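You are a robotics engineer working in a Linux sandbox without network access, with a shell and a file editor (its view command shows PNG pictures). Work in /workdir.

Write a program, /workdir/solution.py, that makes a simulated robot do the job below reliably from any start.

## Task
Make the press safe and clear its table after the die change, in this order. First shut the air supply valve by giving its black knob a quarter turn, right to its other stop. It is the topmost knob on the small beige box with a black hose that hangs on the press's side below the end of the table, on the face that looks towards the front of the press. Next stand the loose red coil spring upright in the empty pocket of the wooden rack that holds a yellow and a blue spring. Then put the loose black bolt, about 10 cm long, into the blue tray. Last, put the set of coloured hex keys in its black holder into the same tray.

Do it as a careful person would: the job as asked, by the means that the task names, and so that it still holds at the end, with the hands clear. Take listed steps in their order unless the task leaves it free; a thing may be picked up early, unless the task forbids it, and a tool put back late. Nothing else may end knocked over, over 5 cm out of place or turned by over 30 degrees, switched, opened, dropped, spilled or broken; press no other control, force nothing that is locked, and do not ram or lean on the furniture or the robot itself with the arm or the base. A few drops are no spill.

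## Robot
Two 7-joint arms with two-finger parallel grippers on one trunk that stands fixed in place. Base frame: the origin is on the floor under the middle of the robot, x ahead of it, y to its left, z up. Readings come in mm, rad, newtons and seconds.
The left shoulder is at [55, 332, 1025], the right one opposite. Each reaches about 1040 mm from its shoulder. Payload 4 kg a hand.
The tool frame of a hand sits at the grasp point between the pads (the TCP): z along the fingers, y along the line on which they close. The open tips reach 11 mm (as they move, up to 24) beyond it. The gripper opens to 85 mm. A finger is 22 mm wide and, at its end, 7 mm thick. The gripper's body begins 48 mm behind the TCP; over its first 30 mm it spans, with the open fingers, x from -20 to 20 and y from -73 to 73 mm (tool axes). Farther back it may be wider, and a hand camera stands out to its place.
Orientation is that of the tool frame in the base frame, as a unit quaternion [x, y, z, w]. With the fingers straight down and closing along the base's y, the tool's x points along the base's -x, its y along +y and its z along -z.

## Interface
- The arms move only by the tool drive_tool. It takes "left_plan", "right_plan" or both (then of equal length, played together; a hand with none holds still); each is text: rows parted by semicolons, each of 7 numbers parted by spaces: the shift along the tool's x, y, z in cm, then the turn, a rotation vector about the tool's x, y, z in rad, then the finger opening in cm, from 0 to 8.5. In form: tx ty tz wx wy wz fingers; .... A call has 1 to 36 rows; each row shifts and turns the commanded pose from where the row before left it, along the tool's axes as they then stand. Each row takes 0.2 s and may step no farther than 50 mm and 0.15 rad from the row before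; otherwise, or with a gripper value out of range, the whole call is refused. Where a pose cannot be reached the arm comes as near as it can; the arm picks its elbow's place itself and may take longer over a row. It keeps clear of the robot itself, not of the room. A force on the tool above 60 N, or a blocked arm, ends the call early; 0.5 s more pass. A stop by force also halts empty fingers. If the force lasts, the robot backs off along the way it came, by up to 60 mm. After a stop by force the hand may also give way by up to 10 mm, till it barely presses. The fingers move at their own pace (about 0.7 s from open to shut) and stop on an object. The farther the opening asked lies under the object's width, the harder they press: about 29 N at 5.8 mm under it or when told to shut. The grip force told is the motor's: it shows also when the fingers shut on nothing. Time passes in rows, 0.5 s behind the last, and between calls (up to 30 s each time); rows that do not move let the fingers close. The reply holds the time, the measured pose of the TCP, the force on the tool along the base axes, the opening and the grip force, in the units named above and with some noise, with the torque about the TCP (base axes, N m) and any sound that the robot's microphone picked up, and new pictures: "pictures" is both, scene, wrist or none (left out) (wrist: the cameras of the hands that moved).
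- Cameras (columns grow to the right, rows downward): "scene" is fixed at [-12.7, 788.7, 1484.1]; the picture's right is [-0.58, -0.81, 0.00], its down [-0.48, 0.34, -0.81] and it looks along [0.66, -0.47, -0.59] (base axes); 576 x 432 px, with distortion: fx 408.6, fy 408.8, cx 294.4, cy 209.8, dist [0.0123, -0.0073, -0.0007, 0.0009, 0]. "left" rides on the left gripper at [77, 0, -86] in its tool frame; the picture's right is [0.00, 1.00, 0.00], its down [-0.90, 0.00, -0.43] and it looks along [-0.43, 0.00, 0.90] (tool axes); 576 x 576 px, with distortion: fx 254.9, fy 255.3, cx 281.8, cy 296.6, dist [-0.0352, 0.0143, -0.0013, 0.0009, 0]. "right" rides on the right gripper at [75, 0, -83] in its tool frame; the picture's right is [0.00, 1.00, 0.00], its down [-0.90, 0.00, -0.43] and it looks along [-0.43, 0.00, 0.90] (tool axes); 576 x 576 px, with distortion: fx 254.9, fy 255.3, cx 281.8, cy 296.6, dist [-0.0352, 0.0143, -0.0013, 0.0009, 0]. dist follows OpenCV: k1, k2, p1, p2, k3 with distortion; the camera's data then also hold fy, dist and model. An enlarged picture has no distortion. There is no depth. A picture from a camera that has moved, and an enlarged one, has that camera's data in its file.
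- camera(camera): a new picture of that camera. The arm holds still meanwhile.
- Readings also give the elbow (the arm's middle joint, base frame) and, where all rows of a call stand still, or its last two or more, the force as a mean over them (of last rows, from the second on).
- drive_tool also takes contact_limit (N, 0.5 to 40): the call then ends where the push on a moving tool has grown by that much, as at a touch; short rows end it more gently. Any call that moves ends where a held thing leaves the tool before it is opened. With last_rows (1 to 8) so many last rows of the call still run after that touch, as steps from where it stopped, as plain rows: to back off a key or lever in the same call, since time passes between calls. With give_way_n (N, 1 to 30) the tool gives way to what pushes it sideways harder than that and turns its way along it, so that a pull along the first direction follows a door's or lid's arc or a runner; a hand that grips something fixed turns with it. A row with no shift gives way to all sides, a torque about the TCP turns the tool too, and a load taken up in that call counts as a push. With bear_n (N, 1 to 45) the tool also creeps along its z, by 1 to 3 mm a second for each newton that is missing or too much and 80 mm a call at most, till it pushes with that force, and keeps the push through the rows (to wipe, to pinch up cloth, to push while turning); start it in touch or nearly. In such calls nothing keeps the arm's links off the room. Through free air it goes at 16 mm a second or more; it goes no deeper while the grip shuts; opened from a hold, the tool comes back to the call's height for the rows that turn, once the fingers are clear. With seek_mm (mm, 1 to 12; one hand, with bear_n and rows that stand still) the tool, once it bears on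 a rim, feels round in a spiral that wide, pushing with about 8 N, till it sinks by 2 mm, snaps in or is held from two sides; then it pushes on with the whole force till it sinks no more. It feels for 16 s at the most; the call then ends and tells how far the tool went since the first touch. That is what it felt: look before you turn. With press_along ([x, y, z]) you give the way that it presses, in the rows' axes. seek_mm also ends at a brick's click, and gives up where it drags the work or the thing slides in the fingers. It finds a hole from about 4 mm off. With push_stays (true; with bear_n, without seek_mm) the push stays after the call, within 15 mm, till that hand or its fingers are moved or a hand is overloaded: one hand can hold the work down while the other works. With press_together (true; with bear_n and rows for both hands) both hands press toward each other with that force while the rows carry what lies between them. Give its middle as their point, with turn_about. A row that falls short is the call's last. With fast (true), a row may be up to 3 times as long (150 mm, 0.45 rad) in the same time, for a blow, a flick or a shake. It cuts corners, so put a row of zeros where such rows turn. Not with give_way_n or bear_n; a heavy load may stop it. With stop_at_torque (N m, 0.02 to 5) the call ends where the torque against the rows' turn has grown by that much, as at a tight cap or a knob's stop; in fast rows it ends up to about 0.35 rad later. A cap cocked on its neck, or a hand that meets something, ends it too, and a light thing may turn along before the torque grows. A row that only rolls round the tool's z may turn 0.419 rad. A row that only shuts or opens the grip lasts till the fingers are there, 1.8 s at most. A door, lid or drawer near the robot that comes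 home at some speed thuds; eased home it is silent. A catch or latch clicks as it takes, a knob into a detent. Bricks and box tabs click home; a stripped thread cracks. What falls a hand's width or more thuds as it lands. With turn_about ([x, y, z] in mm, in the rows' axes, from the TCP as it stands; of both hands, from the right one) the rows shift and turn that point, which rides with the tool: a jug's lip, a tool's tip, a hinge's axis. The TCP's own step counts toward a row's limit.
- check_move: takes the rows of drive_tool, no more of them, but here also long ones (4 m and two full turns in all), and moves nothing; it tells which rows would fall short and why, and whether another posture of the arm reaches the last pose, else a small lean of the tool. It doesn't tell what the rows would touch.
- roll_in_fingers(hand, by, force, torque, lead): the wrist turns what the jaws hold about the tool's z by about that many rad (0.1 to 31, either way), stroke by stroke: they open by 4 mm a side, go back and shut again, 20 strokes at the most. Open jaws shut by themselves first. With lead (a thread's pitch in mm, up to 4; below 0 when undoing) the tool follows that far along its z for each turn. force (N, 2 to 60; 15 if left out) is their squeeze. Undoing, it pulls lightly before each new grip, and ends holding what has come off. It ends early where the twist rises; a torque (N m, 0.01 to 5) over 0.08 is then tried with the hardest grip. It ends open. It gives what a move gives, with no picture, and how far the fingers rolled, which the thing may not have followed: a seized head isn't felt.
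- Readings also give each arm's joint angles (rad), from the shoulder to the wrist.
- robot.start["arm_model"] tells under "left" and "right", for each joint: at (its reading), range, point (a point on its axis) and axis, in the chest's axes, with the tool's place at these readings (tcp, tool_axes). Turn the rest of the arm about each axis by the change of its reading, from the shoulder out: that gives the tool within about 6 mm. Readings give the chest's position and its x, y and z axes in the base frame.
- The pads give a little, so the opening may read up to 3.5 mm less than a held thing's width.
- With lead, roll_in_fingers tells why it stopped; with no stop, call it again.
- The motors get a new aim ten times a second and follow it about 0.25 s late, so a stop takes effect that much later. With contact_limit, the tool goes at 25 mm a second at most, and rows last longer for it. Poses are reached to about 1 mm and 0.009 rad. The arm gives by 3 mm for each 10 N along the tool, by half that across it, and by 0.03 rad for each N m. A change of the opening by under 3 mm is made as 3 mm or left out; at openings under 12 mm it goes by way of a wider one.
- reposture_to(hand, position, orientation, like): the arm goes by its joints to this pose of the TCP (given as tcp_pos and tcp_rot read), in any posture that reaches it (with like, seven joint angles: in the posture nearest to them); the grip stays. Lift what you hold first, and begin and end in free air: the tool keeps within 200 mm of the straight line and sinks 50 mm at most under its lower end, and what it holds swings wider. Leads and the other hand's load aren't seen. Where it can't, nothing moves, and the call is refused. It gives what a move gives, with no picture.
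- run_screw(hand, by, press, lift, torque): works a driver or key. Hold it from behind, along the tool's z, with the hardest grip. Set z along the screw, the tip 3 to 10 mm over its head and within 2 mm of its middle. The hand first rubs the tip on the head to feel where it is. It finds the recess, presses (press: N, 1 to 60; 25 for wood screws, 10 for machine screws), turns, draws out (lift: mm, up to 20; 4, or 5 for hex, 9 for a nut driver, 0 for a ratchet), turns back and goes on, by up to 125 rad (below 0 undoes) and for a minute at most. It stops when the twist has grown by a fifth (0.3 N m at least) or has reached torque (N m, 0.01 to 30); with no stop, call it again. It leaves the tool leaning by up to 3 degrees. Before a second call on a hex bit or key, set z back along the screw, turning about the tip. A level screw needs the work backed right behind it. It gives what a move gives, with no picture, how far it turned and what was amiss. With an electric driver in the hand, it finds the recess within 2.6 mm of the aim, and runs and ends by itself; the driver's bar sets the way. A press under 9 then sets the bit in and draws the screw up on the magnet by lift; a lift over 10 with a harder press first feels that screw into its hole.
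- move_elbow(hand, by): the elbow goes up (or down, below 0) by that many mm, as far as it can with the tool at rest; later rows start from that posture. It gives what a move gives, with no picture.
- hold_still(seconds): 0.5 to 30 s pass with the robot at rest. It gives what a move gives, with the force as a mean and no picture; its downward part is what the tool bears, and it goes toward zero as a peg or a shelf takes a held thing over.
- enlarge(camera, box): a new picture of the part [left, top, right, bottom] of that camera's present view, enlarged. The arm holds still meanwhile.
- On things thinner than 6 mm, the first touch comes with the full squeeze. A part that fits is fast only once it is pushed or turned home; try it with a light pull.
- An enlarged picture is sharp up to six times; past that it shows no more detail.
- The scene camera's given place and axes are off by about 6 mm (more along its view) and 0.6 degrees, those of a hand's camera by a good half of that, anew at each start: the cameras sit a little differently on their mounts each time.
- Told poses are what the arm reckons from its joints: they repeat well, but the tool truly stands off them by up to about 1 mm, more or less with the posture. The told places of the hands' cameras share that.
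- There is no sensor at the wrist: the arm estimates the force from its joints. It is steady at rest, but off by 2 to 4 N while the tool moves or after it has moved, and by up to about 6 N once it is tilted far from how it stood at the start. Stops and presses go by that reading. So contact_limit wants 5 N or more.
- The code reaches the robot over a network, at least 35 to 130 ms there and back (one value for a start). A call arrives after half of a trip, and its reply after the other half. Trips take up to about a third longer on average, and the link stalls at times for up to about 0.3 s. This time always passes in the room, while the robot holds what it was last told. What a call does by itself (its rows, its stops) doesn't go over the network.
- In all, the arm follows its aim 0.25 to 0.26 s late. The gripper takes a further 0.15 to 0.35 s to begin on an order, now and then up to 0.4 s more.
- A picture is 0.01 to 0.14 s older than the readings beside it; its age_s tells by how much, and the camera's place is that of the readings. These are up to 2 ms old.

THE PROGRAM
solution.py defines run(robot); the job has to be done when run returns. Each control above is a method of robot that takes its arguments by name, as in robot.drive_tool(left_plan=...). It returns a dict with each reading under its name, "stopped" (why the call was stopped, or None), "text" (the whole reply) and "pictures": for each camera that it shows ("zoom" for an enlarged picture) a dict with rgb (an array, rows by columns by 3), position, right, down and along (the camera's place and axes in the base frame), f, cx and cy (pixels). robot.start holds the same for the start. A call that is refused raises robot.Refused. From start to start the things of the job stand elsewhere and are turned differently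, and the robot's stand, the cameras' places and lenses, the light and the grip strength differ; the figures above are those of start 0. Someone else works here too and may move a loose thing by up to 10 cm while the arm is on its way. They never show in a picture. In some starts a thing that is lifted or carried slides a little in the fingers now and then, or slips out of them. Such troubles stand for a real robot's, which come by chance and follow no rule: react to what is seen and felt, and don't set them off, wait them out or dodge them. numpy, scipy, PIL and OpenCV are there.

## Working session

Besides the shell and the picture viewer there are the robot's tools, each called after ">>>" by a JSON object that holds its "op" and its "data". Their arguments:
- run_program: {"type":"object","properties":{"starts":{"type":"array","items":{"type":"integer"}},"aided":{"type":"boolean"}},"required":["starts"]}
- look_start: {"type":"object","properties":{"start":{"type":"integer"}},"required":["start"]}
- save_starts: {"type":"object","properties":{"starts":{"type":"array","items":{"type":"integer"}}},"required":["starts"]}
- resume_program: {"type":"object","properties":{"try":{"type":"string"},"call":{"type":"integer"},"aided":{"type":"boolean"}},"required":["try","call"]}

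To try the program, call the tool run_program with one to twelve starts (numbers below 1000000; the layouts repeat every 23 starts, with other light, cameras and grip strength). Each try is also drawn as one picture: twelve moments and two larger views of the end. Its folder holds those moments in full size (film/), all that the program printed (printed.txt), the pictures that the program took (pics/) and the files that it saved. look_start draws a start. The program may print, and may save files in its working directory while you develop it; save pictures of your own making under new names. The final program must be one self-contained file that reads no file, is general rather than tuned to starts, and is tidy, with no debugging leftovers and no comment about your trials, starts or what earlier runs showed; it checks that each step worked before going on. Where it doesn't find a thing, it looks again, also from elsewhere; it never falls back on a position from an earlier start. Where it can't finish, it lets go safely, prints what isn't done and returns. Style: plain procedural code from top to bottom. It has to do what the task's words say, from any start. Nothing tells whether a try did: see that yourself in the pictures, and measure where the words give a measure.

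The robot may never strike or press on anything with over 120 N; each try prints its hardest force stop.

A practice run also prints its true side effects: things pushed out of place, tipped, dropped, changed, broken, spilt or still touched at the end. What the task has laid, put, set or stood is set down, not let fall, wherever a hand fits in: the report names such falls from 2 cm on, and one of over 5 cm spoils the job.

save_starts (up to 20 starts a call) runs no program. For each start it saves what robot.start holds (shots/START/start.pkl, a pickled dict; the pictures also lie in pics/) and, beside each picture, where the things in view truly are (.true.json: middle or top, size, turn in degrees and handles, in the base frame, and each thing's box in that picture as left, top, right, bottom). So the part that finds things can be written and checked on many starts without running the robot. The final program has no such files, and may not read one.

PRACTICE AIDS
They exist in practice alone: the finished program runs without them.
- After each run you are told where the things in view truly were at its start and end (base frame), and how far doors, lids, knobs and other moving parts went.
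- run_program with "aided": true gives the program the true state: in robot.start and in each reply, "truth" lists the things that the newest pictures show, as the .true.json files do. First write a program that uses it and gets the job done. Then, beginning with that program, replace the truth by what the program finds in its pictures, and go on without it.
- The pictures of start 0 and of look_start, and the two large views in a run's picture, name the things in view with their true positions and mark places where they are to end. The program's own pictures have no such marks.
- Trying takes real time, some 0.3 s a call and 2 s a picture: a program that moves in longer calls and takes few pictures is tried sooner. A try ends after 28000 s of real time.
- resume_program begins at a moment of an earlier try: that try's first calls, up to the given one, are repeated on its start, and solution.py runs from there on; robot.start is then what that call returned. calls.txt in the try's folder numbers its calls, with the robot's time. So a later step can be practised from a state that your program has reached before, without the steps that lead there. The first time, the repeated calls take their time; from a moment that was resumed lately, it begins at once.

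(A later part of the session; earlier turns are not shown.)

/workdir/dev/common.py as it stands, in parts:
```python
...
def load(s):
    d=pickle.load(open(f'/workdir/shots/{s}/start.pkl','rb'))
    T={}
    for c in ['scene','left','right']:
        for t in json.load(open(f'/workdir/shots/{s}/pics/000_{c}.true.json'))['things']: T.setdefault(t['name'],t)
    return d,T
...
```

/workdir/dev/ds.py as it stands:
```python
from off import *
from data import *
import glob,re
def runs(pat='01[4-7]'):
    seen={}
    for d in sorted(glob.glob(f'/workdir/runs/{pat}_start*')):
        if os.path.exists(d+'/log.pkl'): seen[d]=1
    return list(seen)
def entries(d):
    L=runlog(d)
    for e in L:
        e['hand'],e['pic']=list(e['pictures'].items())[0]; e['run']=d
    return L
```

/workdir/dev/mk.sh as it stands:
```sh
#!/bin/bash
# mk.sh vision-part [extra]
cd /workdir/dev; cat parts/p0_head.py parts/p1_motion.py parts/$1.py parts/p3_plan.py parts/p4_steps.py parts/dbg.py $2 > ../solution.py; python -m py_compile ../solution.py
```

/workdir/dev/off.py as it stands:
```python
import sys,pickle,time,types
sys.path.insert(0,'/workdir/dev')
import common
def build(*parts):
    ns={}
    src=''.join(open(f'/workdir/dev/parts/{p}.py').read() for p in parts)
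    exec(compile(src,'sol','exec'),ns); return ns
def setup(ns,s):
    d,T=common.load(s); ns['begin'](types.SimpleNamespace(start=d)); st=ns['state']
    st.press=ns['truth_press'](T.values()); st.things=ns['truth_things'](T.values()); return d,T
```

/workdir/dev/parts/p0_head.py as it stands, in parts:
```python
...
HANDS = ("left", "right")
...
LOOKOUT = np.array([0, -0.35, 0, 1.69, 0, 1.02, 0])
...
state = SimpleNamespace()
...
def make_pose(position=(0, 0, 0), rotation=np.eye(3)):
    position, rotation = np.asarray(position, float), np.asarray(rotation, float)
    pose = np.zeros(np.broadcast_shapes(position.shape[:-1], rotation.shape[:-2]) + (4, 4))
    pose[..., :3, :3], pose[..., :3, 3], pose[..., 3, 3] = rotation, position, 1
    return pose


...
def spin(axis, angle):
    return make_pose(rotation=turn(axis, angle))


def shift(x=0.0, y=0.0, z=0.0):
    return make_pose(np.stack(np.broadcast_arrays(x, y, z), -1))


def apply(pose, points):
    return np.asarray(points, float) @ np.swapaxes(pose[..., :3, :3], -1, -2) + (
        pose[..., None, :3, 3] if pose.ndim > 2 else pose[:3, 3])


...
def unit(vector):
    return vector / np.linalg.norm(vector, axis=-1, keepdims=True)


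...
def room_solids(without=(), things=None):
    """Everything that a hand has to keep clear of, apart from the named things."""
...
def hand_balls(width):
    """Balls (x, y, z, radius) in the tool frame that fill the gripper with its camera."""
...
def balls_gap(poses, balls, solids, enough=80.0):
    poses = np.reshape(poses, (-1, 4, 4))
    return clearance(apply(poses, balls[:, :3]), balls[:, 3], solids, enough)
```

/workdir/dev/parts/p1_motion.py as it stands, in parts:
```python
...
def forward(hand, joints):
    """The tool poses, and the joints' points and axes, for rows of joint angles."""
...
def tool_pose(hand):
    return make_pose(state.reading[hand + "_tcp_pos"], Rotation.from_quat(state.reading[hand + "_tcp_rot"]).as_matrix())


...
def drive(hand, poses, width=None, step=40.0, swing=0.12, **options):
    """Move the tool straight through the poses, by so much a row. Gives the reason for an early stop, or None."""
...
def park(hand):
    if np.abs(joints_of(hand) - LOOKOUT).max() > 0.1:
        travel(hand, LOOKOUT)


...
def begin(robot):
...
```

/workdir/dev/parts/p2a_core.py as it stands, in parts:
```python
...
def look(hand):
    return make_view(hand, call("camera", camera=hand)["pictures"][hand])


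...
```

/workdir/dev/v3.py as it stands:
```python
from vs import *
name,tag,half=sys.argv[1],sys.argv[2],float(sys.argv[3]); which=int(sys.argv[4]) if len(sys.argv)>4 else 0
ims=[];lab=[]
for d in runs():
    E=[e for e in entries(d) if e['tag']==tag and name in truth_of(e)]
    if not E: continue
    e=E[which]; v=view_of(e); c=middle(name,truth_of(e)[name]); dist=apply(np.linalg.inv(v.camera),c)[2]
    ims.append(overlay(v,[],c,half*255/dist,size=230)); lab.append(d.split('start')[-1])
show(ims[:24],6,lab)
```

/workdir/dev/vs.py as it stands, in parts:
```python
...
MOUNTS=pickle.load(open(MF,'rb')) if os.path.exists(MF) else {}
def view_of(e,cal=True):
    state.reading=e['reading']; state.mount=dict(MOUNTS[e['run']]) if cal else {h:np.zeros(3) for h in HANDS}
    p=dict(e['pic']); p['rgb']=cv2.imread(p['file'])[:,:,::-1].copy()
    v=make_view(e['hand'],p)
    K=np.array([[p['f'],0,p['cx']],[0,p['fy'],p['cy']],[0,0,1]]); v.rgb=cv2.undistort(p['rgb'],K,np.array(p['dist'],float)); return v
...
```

>>> {"op": "run_program", "data": {"starts": [1,19,15,2,4,12,18,6], "aided": true}}

```text
start 1: the program ran to its end; ended at 35 s after 26 calls; force stops 0; side effects: none; picture: runs/018_start1/film.png
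truly, at the start (base frame, mm): air supply valve middle [626.0, -36.0, 533.0], turned to 45.0 degrees (shut -45.0, open 45.0); die spring middle [885.0, -282.0, 945.0], turned 160.0 degrees; free spring pocket top [765.0, -360.0, 911.0], turned 90.0 degrees; short slot bolt middle [693.0, -98.0, 950.0], turned 54.0 degrees; parts tray middle [983.0, 76.0, 937.0], turned -79.0 degrees; hex key set middle [950.0, -166.0, 914.0], turned -72.0 degrees
truly, at the end (base frame, mm): air supply valve middle [626.0, -36.0, 533.0], turned to 45.0 degrees (shut -45.0, open 45.0); die spring middle [885.0, -282.0, 945.0], turned 160.0 degrees; free spring pocket top [765.0, -360.0, 911.0], turned 90.0 degrees; short slot bolt middle [693.0, -98.0, 950.0], turned 54.0 degrees; parts tray middle [983.0, 76.0, 937.0], turned -79.0 degrees; hex key set middle [950.0, -166.0, 914.0], turned -72.0 degrees
truly, parts that move: air supply valve turns from -45 (shut) to 45 (open) degrees: 45 at the start, 45 to 45 on the way, 45 at the end

start 19: the program ran to its end; ended at 36 s after 26 calls; force stops 0; side effects: none; picture: runs/018_start19/film.png
truly, at the start (base frame, mm): air supply valve middle [504.0, 311.0, 533.0], turned to 45.0 degrees (shut -45.0, open 45.0); die spring middle [649.0, 290.0, 945.0], turned 128.0 degrees; free spring pocket top [831.0, 180.0, 911.0], turned 135.0 degrees; short slot bolt middle [695.0, 493.0, 950.0], turned 99.0 degrees; parts tray middle [770.0, 667.0, 937.0], turned 54.0 degrees; hex key set middle [914.0, 421.0, 914.0], turned 177.0 degrees
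truly, at the end (base frame, mm): air supply valve middle [504.0, 311.0, 533.0], turned to 45.0 degrees (shut -45.0, open 45.0); die spring middle [649.0, 290.0, 945.0], turned 128.0 degrees; free spring pocket top [831.0, 180.0, 911.0], turned 135.0 degrees; short slot bolt middle [695.0, 493.0, 950.0], turned 99.0 degrees; parts tray middle [770.0, 667.0, 937.0], turned 54.0 degrees; hex key set middle [914.0, 421.0, 914.0], turned 177.0 degrees
truly, parts that move: air supply valve turns from -45 (shut) to 45 (open) degrees: 45 at the start, 45 to 45 on the way, 45 at the end

start 15: the program ran to its end; ended at 37 s after 28 calls; force stops 0; side effects: none; picture: runs/018_start15/film.png
truly, at the start (base frame, mm): air supply valve middle [626.0, -86.0, 533.0], turned to 45.0 degrees (shut -45.0, open 45.0); die spring middle [727.0, -317.0, 945.0], turned 88.0 degrees; free spring pocket top [765.0, -410.0, 911.0], turned 90.0 degrees; short slot bolt middle [801.0, -27.0, 950.0], turned 152.0 degrees; parts tray middle [939.0, -39.0, 937.0], turned 179.0 degrees; hex key set middle [821.0, -243.0, 914.0], turned -85.0 degrees
truly, at the end (base frame, mm): air supply valve middle [626.0, -86.0, 533.0], turned to 45.0 degrees (shut -45.0, open 45.0); die spring middle [727.0, -317.0, 945.0], turned 88.0 degrees; free spring pocket top [765.0, -410.0, 911.0], turned 90.0 degrees; short slot bolt middle [801.0, -27.0, 950.0], turned 152.0 degrees; parts tray middle [939.0, -39.0, 937.0], turned 179.0 degrees; hex key set middle [821.0, -243.0, 914.0], turned -85.0 degrees
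truly, parts that move: air supply valve turns from -45 (shut) to 45 (open) degrees: 45 at the start, 45 to 45 on the way, 45 at the end

start 2: the program ran to its end; ended at 34 s after 27 calls; force stops 0; side effects: none; picture: runs/018_start2/film.png
truly, at the start (base frame, mm): air supply valve middle [626.0, -87.0, 533.0], turned to 45.0 degrees (shut -45.0, open 45.0); die spring middle [736.0, -232.0, 945.0], turned -11.0 degrees; free spring pocket top [765.0, -410.0, 911.0], turned 90.0 degrees; short slot bolt middle [771.0, -46.0, 950.0], turned -179.0 degrees; parts tray middle [946.0, -2.0, 937.0], turned 17.0 degrees; hex key set middle [990.0, -369.0, 914.0], turned -72.0 degrees
truly, at the end (base frame, mm): air supply valve middle [626.0, -87.0, 533.0], turned to 45.0 degrees (shut -45.0, open 45.0); die spring middle [736.0, -232.0, 945.0], turned -11.0 degrees; free spring pocket top [765.0, -410.0, 911.0], turned 90.0 degrees; short slot bolt middle [771.0, -46.0, 950.0], turned -179.0 degrees; parts tray middle [946.0, -2.0, 937.0], turned 17.0 degrees; hex key set middle [990.0, -369.0, 914.0], turned -72.0 degrees
truly, parts that move: air supply valve turns from -45 (shut) to 45 (open) degrees: 45 at the start, 45 to 45 on the way, 45 at the end

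start 4: the program ran to its end; ended at 35 s after 26 calls; force stops 0; side effects: none; picture: runs/018_start4/film.png
truly, at the start (base frame, mm): air supply valve middle [626.0, -36.0, 533.0], turned to 45.0 degrees (shut -45.0, open 45.0); die spring middle [721.0, -188.0, 945.0], turned 91.0 degrees; free spring pocket top [765.0, -360.0, 911.0], turned 90.0 degrees; short slot bolt middle [717.0, -56.0, 950.0], turned 50.0 degrees; parts tray middle [914.0, 38.0, 937.0], turned 109.0 degrees; hex key set middle [848.0, -220.0, 914.0], turned 142.0 degrees
truly, at the end (base frame, mm): air supply valve middle [626.0, -36.0, 533.0], turned to 45.0 degrees (shut -45.0, open 45.0); die spring middle [721.0, -188.0, 945.0], turned 91.0 degrees; free spring pocket top [765.0, -360.0, 911.0], turned 90.0 degrees; short slot bolt middle [717.0, -56.0, 950.0], turned 50.0 degrees; parts tray middle [914.0, 38.0, 937.0], turned 109.0 degrees; hex key set middle [848.0, -220.0, 914.0], turned 142.0 degrees
truly, parts that move: air supply valve turns from -45 (shut) to 45 (open) degrees: 45 at the start, 45 to 45 on the way, 45 at the end

start 12: the program ran to its end; ended at 34 s after 26 calls; force stops 0; side effects: none; picture: runs/018_start12/film.png
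truly, at the start (base frame, mm): air supply valve middle [504.0, 311.0, 533.0], turned to 45.0 degrees (shut -45.0, open 45.0); die spring middle [754.0, 231.0, 945.0], turned -135.0 degrees; free spring pocket top [831.0, 180.0, 911.0], turned 135.0 degrees; short slot bolt middle [574.0, 364.0, 950.0], turned -124.0 degrees; parts tray middle [765.0, 673.0, 937.0], turned -14.0 degrees; hex key set middle [815.0, 324.0, 914.0], turned -173.0 degrees
truly, at the end (base frame, mm): air supply valve middle [504.0, 311.0, 533.0], turned to 45.0 degrees (shut -45.0, open 45.0); die spring middle [754.0, 231.0, 945.0], turned -135.0 degrees; free spring pocket top [831.0, 180.0, 911.0], turned 135.0 degrees; short slot bolt middle [574.0, 364.0, 950.0], turned -124.0 degrees; parts tray middle [765.0, 673.0, 937.0], turned -14.0 degrees; hex key set middle [815.0, 324.0, 914.0], turned -173.0 degrees
truly, parts that move: air supply valve turns from -45 (shut) to 45 (open) degrees: 45 at the start, 45 to 45 on the way, 45 at the end

start 18: the program ran to its end; ended at 36 s after 26 calls; force stops 0; side effects: none; picture: runs/018_start18/film.png
truly, at the start (base frame, mm): air supply valve middle [504.0, 311.0, 533.0], turned to 45.0 degrees (shut -45.0, open 45.0); die spring middle [691.0, 316.0, 945.0], turned -122.0 degrees; free spring pocket top [831.0, 180.0, 911.0], turned 135.0 degrees; short slot bolt middle [690.0, 529.0, 950.0], turned 75.0 degrees; parts tray middle [793.0, 699.0, 937.0], turned -7.0 degrees; hex key set middle [754.0, 388.0, 914.0], turned 88.0 degrees
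truly, at the end (base frame, mm): air supply valve middle [504.0, 311.0, 533.0], turned to 45.0 degrees (shut -45.0, open 45.0); die spring middle [691.0, 316.0, 945.0], turned -122.0 degrees; free spring pocket top [831.0, 180.0, 911.0], turned 135.0 degrees; short slot bolt middle [690.0, 529.0, 950.0], turned 75.0 degrees; parts tray middle [793.0, 699.0, 937.0], turned -7.0 degrees; hex key set middle [754.0, 388.0, 914.0], turned 88.0 degrees
truly, parts that move: air supply valve turns from -45 (shut) to 45 (open) degrees: 45 at the start, 45 to 45 on the way, 45 at the end

start 6: the program ran to its end; ended at 36 s after 26 calls; force stops 0; side effects: none; picture: runs/018_start6/film.png
truly, at the start (base frame, mm): air supply valve middle [626.0, -87.0, 533.0], turned to 45.0 degrees (shut -45.0, open 45.0); die spring middle [904.0, -312.0, 945.0], turned -83.0 degrees; free spring pocket top [765.0, -410.0, 911.0], turned 90.0 degrees; short slot bolt middle [760.0, 74.0, 950.0], turned 1.0 degrees; parts tray middle [1007.0, -14.0, 937.0], turned -62.0 degrees; hex key set middle [985.0, -222.0, 914.0], turned -94.0 degrees
truly, at the end (base frame, mm): air supply valve middle [626.0, -87.0, 533.0], turned to 45.0 degrees (shut -45.0, open 45.0); die spring middle [904.0, -312.0, 945.0], turned -83.0 degrees; free spring pocket top [765.0, -410.0, 911.0], turned 90.0 degrees; short slot bolt middle [760.0, 74.0, 950.0], turned 1.0 degrees; parts tray middle [1007.0, -14.0, 937.0], turned -62.0 degrees; hex key set middle [985.0, -222.0, 914.0], turned -94.0 degrees
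truly, parts that move: air supply valve turns from -45 (shut) to 45 (open) degrees: 45 at the start, 45 to 45 on the way, 45 at the end
```

```bash
cd /workdir/dev; cat > e5.py <<'E'
from vs import *
from itertools import combinations
C={(k[0].split('_')[-1],k[1]):p for k,p in pickle.load(open('truecal.pkl','rb')).items()}
M={k.split('_')[-1]:m for k,m in MOUNTS.items()}
sift=cv2.SIFT_create(contrastThreshold=0.01)
def aim(views,marks):
    pairs=[]
    for (a,(ka,da)),(b,(kb,db)) in combinations(zip(views,marks),2):
        m=[x for x,y in cv2.BFMatcher().knnMatch(da,db,k=2) if x.distance<0.75*y.distance]
        if len(m)<8: continue
        ra=np.array([np.r_[(ka[x.queryIdx].pt-a.centre-OFF)/a.focal,1] for x in m]); rb=np.array([np.r_[(kb[x.trainIdx].pt-b.centre-OFF)/b.focal,1] for x in m])
        pairs.append((a,b,unit(ra),unit(rb)))
    def misses(p):
        R=Rotation.from_rotvec(np.radians(p)).as_matrix(); r=[]
        for a,b,ra,rb in pairs:
            A,B=ra@(a.camera[:3,:3]@R).T,rb@(b.camera[:3,:3]@R).T
            r.append(np.sum(unit(np.cross(A,(a.camera-b.camera)[:3,3]))*B,1)*255)
        return np.concatenate(r)
    o=optimize.least_squares(misses,np.zeros(3),loss='cauchy',f_scale=0.5); r=misses(o.x); good=np.abs(r)<1
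    J=o.jac[good]; return o.x,good.sum(),r[good].std(),np.sqrt(np.diag(np.linalg.inv(J.T@J)))*r[good].std()
OFF=0.25
for d in runs('018'):
    s=d.split('_')[-1]; MOUNTS[d]=M[s]
    for h in HANDS:
        V=[view_of(e) for e in entries(d) if e['hand']==h]
        K=[sift.detectAndCompute(cv2.cvtColor(v.rgb,cv2.COLOR_RGB2GRAY),(ndimage.minimum_filter(v.clear,15)>0).astype(np.uint8)) for v in V]
        if (s,h) not in C: continue
        print(s,h[0],'true',C[s,h][:3],end=' ')
        for idx in ((0,1,2,3,4),(0,2,4),(1,2,3)):
            x,n,sd,se=aim([V[i] for i in idx],[K[i] for i in idx]); print('|',x-C[s,h][:3],n,'%.2f'%sd,se if len(idx)==5 else '',end=' ')
        print()
E
python e5.py
```

```text
start1 r true [-0.58  0.02  0.16] | [-0.05 -0.12 -0.06] 2002 0.35 [0.02 0.03 0.07] | [-0.07 -0.14 -0.03] 316 0.37  | [ 0.02  0.03 -0.4 ] 847 0.31  
start12 l true [0.02 0.16 0.2 ] | [-0.02  0.09 -0.09] 1284 0.43 [0.04 0.05 0.13] | [ 0.06  0.11 -0.06] 260 0.42  | [-0.32 -0.07  0.46] 496 0.45  
start15 r true [-0.41 -0.11 -0.55] | [ 0.18 -0.38  1.15] 1436 0.39 [0.03 0.02 0.06] | [ 0.26 -0.26  0.78] 253 0.42  | [ 0.06 -0.42  1.31] 582 0.36  
start18 l true [ 0.07  0.39 -0.18] | [-0.05 -0.23  0.84] 1380 0.40 [0.04 0.04 0.1 ] | [-0.03 -0.33  1.12] 282 0.43  | [-0.09 -0.1   0.45] 537 0.36  
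start19 l true [0.5  0.48 0.04] | [ 0.06 -0.12  0.1 ] 1124 0.43 [0.04 0.05 0.14] | [ 0.02 -0.26  0.46] 201 0.42  | [ 0.24  0.01 -0.23] 426 0.44  
start2 r true [ 0.06 -0.15 -0.34] | [-0.13 -0.18  0.57] 1829 0.36 [0.02 0.03 0.1 ] | [-0.11 -0.15  0.49] 300 0.36  | [-0.23 -0.27  0.79] 738 0.34  
start4 r true [-0.36  0.41 -0.3 ] | [-0.13 -0.27  0.58] 1847 0.37 [0.02 0.02 0.06] | [-0.1  -0.26  0.61] 299 0.36  | [-0.11 -0.21  0.3 ] 794 0.34  
start6 r true [ 0.04  0.27 -0.1 ] | [ 0.07 -0.01 -0.39] 1977 0.34 [0.02 0.02 0.06] | [ 0.08  0.04 -0.51] 342 0.38  | [ 0.1  -0.11 -0.14] 767 0.31  
```

```bash
cd /workdir/dev; cat > x9.py <<'E'

def run(robot):
    begin(robot)
    for hand in HANDS: park(hand)
    for hand in HANDS:
        rest=tool_pose(hand); eye=rest@shift(76,0,-85)@spin('y',-0.444)
        state.tag='survey'; look(hand)
        for rv in ((0.3,0,0.4),(-0.3,0,0.4),(0.3,0,-0.4),(-0.3,0,-0.4)):
            print(drive(hand,[eye@make_pose(rotation=Rotation.from_rotvec(rv).as_matrix())@np.linalg.inv(eye)@rest]) or '',end=''); state.tag=f'turn {rv}'; look(hand)
        drive(hand,[rest])
E
./mk.sh p2_truth x9.py; cat > t11.py <<'E'
from off import *
ns=build('p0_head','p1_motion','p3_plan','dbg'); globals().update(ns); state.ncall=0
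G=[]
for s in range(23):
    setup(ns,s)
    for h in HANDS:
        rest=forward(h,LOOKOUT)[0][0]; eye=rest@shift(76,0,-85)@spin('y',-0.444)
        P=[rest]+[eye@make_pose(rotation=Rotation.from_rotvec(rv).as_matrix())@np.linalg.inv(eye)@rest for rv in ((0.3,0,0.4),(-0.3,0,0.4),(0.3,0,-0.4),(-0.3,0,-0.4))]
        G.append(balls_gap(np.array(P),hand_balls(85),room_solids(),400.))
print(np.min(G,0))
E
python t11.py
```

```text
[204.92 206.98 202.16 205.8  204.38]
```

>>> {"op": "run_program", "data": {"starts": [1,19,15,2,4,18], "aided": true}}

```text
start 1: the program ran to its end; ended at 36 s after 24 calls; force stops 0; side effects: none; picture: runs/019_start1/film.png
truly, at the start (base frame, mm): air supply valve middle [626.0, -36.0, 533.0], turned to 45.0 degrees (shut -45.0, open 45.0); die spring middle [885.0, -282.0, 945.0], turned 160.0 degrees; free spring pocket top [765.0, -360.0, 911.0], turned 90.0 degrees; short slot bolt middle [693.0, -98.0, 950.0], turned 54.0 degrees; parts tray middle [983.0, 76.0, 937.0], turned -79.0 degrees; hex key set middle [950.0, -166.0, 914.0], turned -72.0 degrees
truly, at the end (base frame, mm): air supply valve middle [626.0, -36.0, 533.0], turned to 45.0 degrees (shut -45.0, open 45.0); die spring middle [885.0, -282.0, 945.0], turned 160.0 degrees; free spring pocket top [765.0, -360.0, 911.0], turned 90.0 degrees; short slot bolt middle [693.0, -98.0, 950.0], turned 54.0 degrees; parts tray middle [983.0, 76.0, 937.0], turned -79.0 degrees; hex key set middle [950.0, -166.0, 914.0], turned -72.0 degrees
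truly, parts that move: air supply valve turns from -45 (shut) to 45 (open) degrees: 45 at the start, 45 to 45 on the way, 45 at the end

start 19: the program ran to its end; ended at 38 s after 24 calls; force stops 0; side effects: none; picture: runs/019_start19/film.png
truly, at the start (base frame, mm): air supply valve middle [504.0, 311.0, 533.0], turned to 45.0 degrees (shut -45.0, open 45.0); die spring middle [649.0, 290.0, 945.0], turned 128.0 degrees; free spring pocket top [831.0, 180.0, 911.0], turned 135.0 degrees; short slot bolt middle [695.0, 493.0, 950.0], turned 99.0 degrees; parts tray middle [770.0, 667.0, 937.0], turned 54.0 degrees; hex key set middle [914.0, 421.0, 914.0], turned 177.0 degrees
truly, at the end (base frame, mm): air supply valve middle [504.0, 311.0, 533.0], turned to 45.0 degrees (shut -45.0, open 45.0); die spring middle [649.0, 290.0, 945.0], turned 128.0 degrees; free spring pocket top [831.0, 180.0, 911.0], turned 135.0 degrees; short slot bolt middle [695.0, 493.0, 950.0], turned 99.0 degrees; parts tray middle [770.0, 667.0, 937.0], turned 54.0 degrees; hex key set middle [914.0, 421.0, 914.0], turned 177.0 degrees
truly, parts that move: air supply valve turns from -45 (shut) to 45 (open) degrees: 45 at the start, 45 to 45 on the way, 45 at the end

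start 15: the program ran to its end; ended at 39 s after 26 calls; force stops 0; side effects: none; picture: runs/019_start15/film.png
truly, at the start (base frame, mm): air supply valve middle [626.0, -86.0, 533.0], turned to 45.0 degrees (shut -45.0, open 45.0); die spring middle [727.0, -317.0, 945.0], turned 88.0 degrees; free spring pocket top [765.0, -410.0, 911.0], turned 90.0 degrees; short slot bolt middle [801.0, -27.0, 950.0], turned 152.0 degrees; parts tray middle [939.0, -39.0, 937.0], turned 179.0 degrees; hex key set middle [821.0, -243.0, 914.0], turned -85.0 degrees
truly, at the end (base frame, mm): air supply valve middle [626.0, -86.0, 533.0], turned to 45.0 degrees (shut -45.0, open 45.0); die spring middle [727.0, -317.0, 945.0], turned 88.0 degrees; free spring pocket top [765.0, -410.0, 911.0], turned 90.0 degrees; short slot bolt middle [801.0, -27.0, 950.0], turned 152.0 degrees; parts tray middle [939.0, -39.0, 937.0], turned 179.0 degrees; hex key set middle [821.0, -243.0, 914.0], turned -85.0 degrees
truly, parts that move: air supply valve turns from -45 (shut) to 45 (open) degrees: 45 at the start, 45 to 45 on the way, 45 at the end

start 2: the program ran to its end; ended at 36 s after 25 calls; force stops 0; side effects: none; picture: runs/019_start2/film.png
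truly, at the start (base frame, mm): air supply valve middle [626.0, -87.0, 533.0], turned to 45.0 degrees (shut -45.0, open 45.0); die spring middle [736.0, -232.0, 945.0], turned -11.0 degrees; free spring pocket top [765.0, -410.0, 911.0], turned 90.0 degrees; short slot bolt middle [771.0, -46.0, 950.0], turned -179.0 degrees; parts tray middle [946.0, -2.0, 937.0], turned 17.0 degrees; hex key set middle [990.0, -369.0, 914.0], turned -72.0 degrees
truly, at the end (base frame, mm): air supply valve middle [626.0, -87.0, 533.0], turned to 45.0 degrees (shut -45.0, open 45.0); die spring middle [736.0, -232.0, 945.0], turned -11.0 degrees; free spring pocket top [765.0, -410.0, 911.0], turned 90.0 degrees; short slot bolt middle [771.0, -46.0, 950.0], turned -179.0 degrees; parts tray middle [946.0, -2.0, 937.0], turned 17.0 degrees; hex key set middle [990.0, -369.0, 914.0], turned -72.0 degrees
truly, parts that move: air supply valve turns from -45 (shut) to 45 (open) degrees: 45 at the start, 45 to 45 on the way, 45 at the end

start 4: the program ran to its end; ended at 38 s after 24 calls; force stops 0; side effects: none; picture: runs/019_start4/film.png
truly, at the start (base frame, mm): air supply valve middle [626.0, -36.0, 533.0], turned to 45.0 degrees (shut -45.0, open 45.0); die spring middle [721.0, -188.0, 945.0], turned 91.0 degrees; free spring pocket top [765.0, -360.0, 911.0], turned 90.0 degrees; short slot bolt middle [717.0, -56.0, 950.0], turned 50.0 degrees; parts tray middle [914.0, 38.0, 937.0], turned 109.0 degrees; hex key set middle [848.0, -220.0, 914.0], turned 142.0 degrees
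truly, at the end (base frame, mm): air supply valve middle [626.0, -36.0, 533.0], turned to 45.0 degrees (shut -45.0, open 45.0); die spring middle [721.0, -188.0, 945.0], turned 91.0 degrees; free spring pocket top [765.0, -360.0, 911.0], turned 90.0 degrees; short slot bolt middle [717.0, -56.0, 950.0], turned 50.0 degrees; parts tray middle [914.0, 38.0, 937.0], turned 109.0 degrees; hex key set middle [848.0, -220.0, 914.0], turned 142.0 degrees
truly, parts that move: air supply valve turns from -45 (shut) to 45 (open) degrees: 45 at the start, 45 to 45 on the way, 45 at the end

start 18: the program ran to its end; ended at 38 s after 24 calls; force stops 0; side effects: none; picture: runs/019_start18/film.png
truly, at the start (base frame, mm): air supply valve middle [504.0, 311.0, 533.0], turned to 45.0 degrees (shut -45.0, open 45.0); die spring middle [691.0, 316.0, 945.0], turned -122.0 degrees; free spring pocket top [831.0, 180.0, 911.0], turned 135.0 degrees; short slot bolt middle [690.0, 529.0, 950.0], turned 75.0 degrees; parts tray middle [793.0, 699.0, 937.0], turned -7.0 degrees; hex key set middle [754.0, 388.0, 914.0], turned 88.0 degrees
truly, at the end (base frame, mm): air supply valve middle [504.0, 311.0, 533.0], turned to 45.0 degrees (shut -45.0, open 45.0); die spring middle [691.0, 316.0, 945.0], turned -122.0 degrees; free spring pocket top [831.0, 180.0, 911.0], turned 135.0 degrees; short slot bolt middle [690.0, 529.0, 950.0], turned 75.0 degrees; parts tray middle [793.0, 699.0, 937.0], turned -7.0 degrees; hex key set middle [754.0, 388.0, 914.0], turned 88.0 degrees
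truly, parts that move: air supply valve turns from -45 (shut) to 45 (open) degrees: 45 at the start, 45 to 45 on the way, 45 at the end
```

```bash
cd /workdir/dev; cat > e6.py <<'E'
from vs import *
from itertools import combinations
C={(k[0].split('_')[-1],k[1]):p for k,p in pickle.load(open('truecal.pkl','rb')).items()}
M={k.split('_')[-1]:m for k,m in MOUNTS.items()}
sift=cv2.SIFT_create(contrastThreshold=0.01)
def aim(views,marks):
    pairs=[]
    for (a,(ka,da)),(b,(kb,db)) in combinations(zip(views,marks),2):
        m=[x for x,y in cv2.BFMatcher().knnMatch(da,db,k=2) if x.distance<0.75*y.distance]
        if len(m)<8: continue
        ra=np.array([np.r_[(ka[x.queryIdx].pt-a.centre-OFF)/a.focal,1] for x in m]); rb=np.array([np.r_[(kb[x.trainIdx].pt-b.centre-OFF)/b.focal,1] for x in m])
        pairs.append((a,b,unit(ra)*900,unit(rb)*900))
    def misses(p):
        R=make_pose(rotation=Rotation.from_rotvec(np.radians(p)).as_matrix())
        return np.concatenate([apply(a.camera@R,ra)-apply(b.camera@R,rb) for a,b,ra,rb in pairs]).ravel()
    o=optimize.least_squares(misses,np.zeros(3),loss='cauchy',f_scale=2); r=misses(o.x); good=np.abs(r)<4
    J=o.jac[good]; return o.x,good.sum()//3,r[good].std(),np.sqrt(np.diag(np.linalg.inv(J.T@J)))*r[good].std()
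OFF=0.25
for d in runs('019'):
    s=d.split('_')[-1]; MOUNTS[d]=M[s]
    for h in HANDS:
        V=[view_of(e) for e in entries(d) if e['hand']==h]
        K=[sift.detectAndCompute(cv2.cvtColor(v.rgb,cv2.COLOR_RGB2GRAY),(ndimage.minimum_filter(v.clear,15)>0).astype(np.uint8)) for v in V]
        t=C.get((s,h)); 
        print(s,h[0],'true',t[:3] if t is not None else None,end=' '); t=t[:3] if t is not None else 0
        for idx in ((0,1,2,3,4),(0,1,2),(0,3,4)):
            x,n,sd,se=aim([V[i] for i in idx],[K[i] for i in idx]); print('|',x-t,n,'%.2f'%sd,end=' ')
        print()
E
python e6.py
```

```text
start1 l true None | [-0.04  0.06  0.51] 2897 1.35 | [-0.01  0.03  0.5 ] 835 1.34 | [-0.01  0.11  0.51] 815 1.36 
start1 r true [-0.58  0.02  0.16] | [-0.12 -0.2   0.2 ] 2802 1.32 | [-0.08 -0.26  0.26] 853 1.18 | [-0.15 -0.16  0.14] 809 1.21 
start15 l true None | [-0.17  0.21  0.45] 3269 1.29 | [-0.17  0.12  0.48] 973 1.25 | [-0.12  0.31  0.37] 890 1.38 
start15 r true [-0.41 -0.11 -0.55] | [0.1  0.08 0.16] 2106 1.57 | [0.02 0.03 0.24] 631 1.32 | [0.09 0.15 0.06] 613 1.69 
start18 l true [ 0.07  0.39 -0.18] | [-0.17  0.04  0.09] 2280 1.34 | [-0.14  0.08  0.06] 631 1.37 | [-0.17 -0.    0.13] 668 1.31 
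start18 r true None | [-0.22  0.13  0.13] 2441 1.20 | [-0.23  0.13  0.11] 623 1.28 | [-0.2   0.14  0.15] 808 1.07 
start19 l true [0.5  0.48 0.04] | [-0.11  0.01 -0.03] 2083 1.47 | [-0.09  0.01 -0.06] 593 1.49 | [-0.07  0.01  0.  ] 633 1.49 
start19 r true None | [-0.09  0.61 -0.25] 2708 1.27 | [-0.06  0.64 -0.23] 695 1.17 | [-0.11  0.58 -0.28] 905 1.30 
start2 l true None | [-0.34  0.11 -0.22] 3086 1.47 | [-0.31  0.14 -0.21] 900 1.47 | [-0.36  0.07 -0.22] 850 1.36 
start2 r true [ 0.06 -0.15 -0.34] | [-0.17 -0.    0.07] 2814 1.20 | [-0.12 -0.    0.05] 811 1.14 | [-0.21 -0.02  0.09] 848 1.20 
start4 l true None | [0.24 0.05 0.14] 3167 1.40 | [0.22 0.02 0.12] 949 1.27 | [0.34 0.08 0.15] 876 1.43 
start4 r true [-0.36  0.41 -0.3 ] | [-0.11 -0.08  0.11] 2595 1.66 | [-0.11 -0.1   0.12] 783 1.57 | [-0.14 -0.09  0.1 ] 779 1.75 
```

```bash
cd /workdir/dev; sed -i 's/^OFF=0.25/OFF=0/; s/for idx in .*/for idx in ((0,1,2),):/' e6.py; python e6.py | grep -v None; python -c "import cv2;print(cv2.__version__)"; sed -i 's/^tray back.*//' v3.py; python v3.py keys "keys back 130" 75
```

```text
start1 r true [-0.58  0.02  0.16] | [-0.03 -0.3   0.25] 852 1.16 
start15 r true [-0.41 -0.11 -0.55] | [ 0.07 -0.01  0.23] 631 1.32 
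start18 l true [ 0.07  0.39 -0.18] | [-0.1   0.04  0.05] 631 1.36 
start19 l true [0.5  0.48 0.04] | [-0.05 -0.04 -0.07] 593 1.48 
start2 r true [ 0.06 -0.15 -0.34] | [-0.08 -0.05  0.05] 813 1.15 
start4 r true [-0.36  0.41 -0.3 ] | [-0.06 -0.15  0.11] 782 1.56 
4.12.0
```

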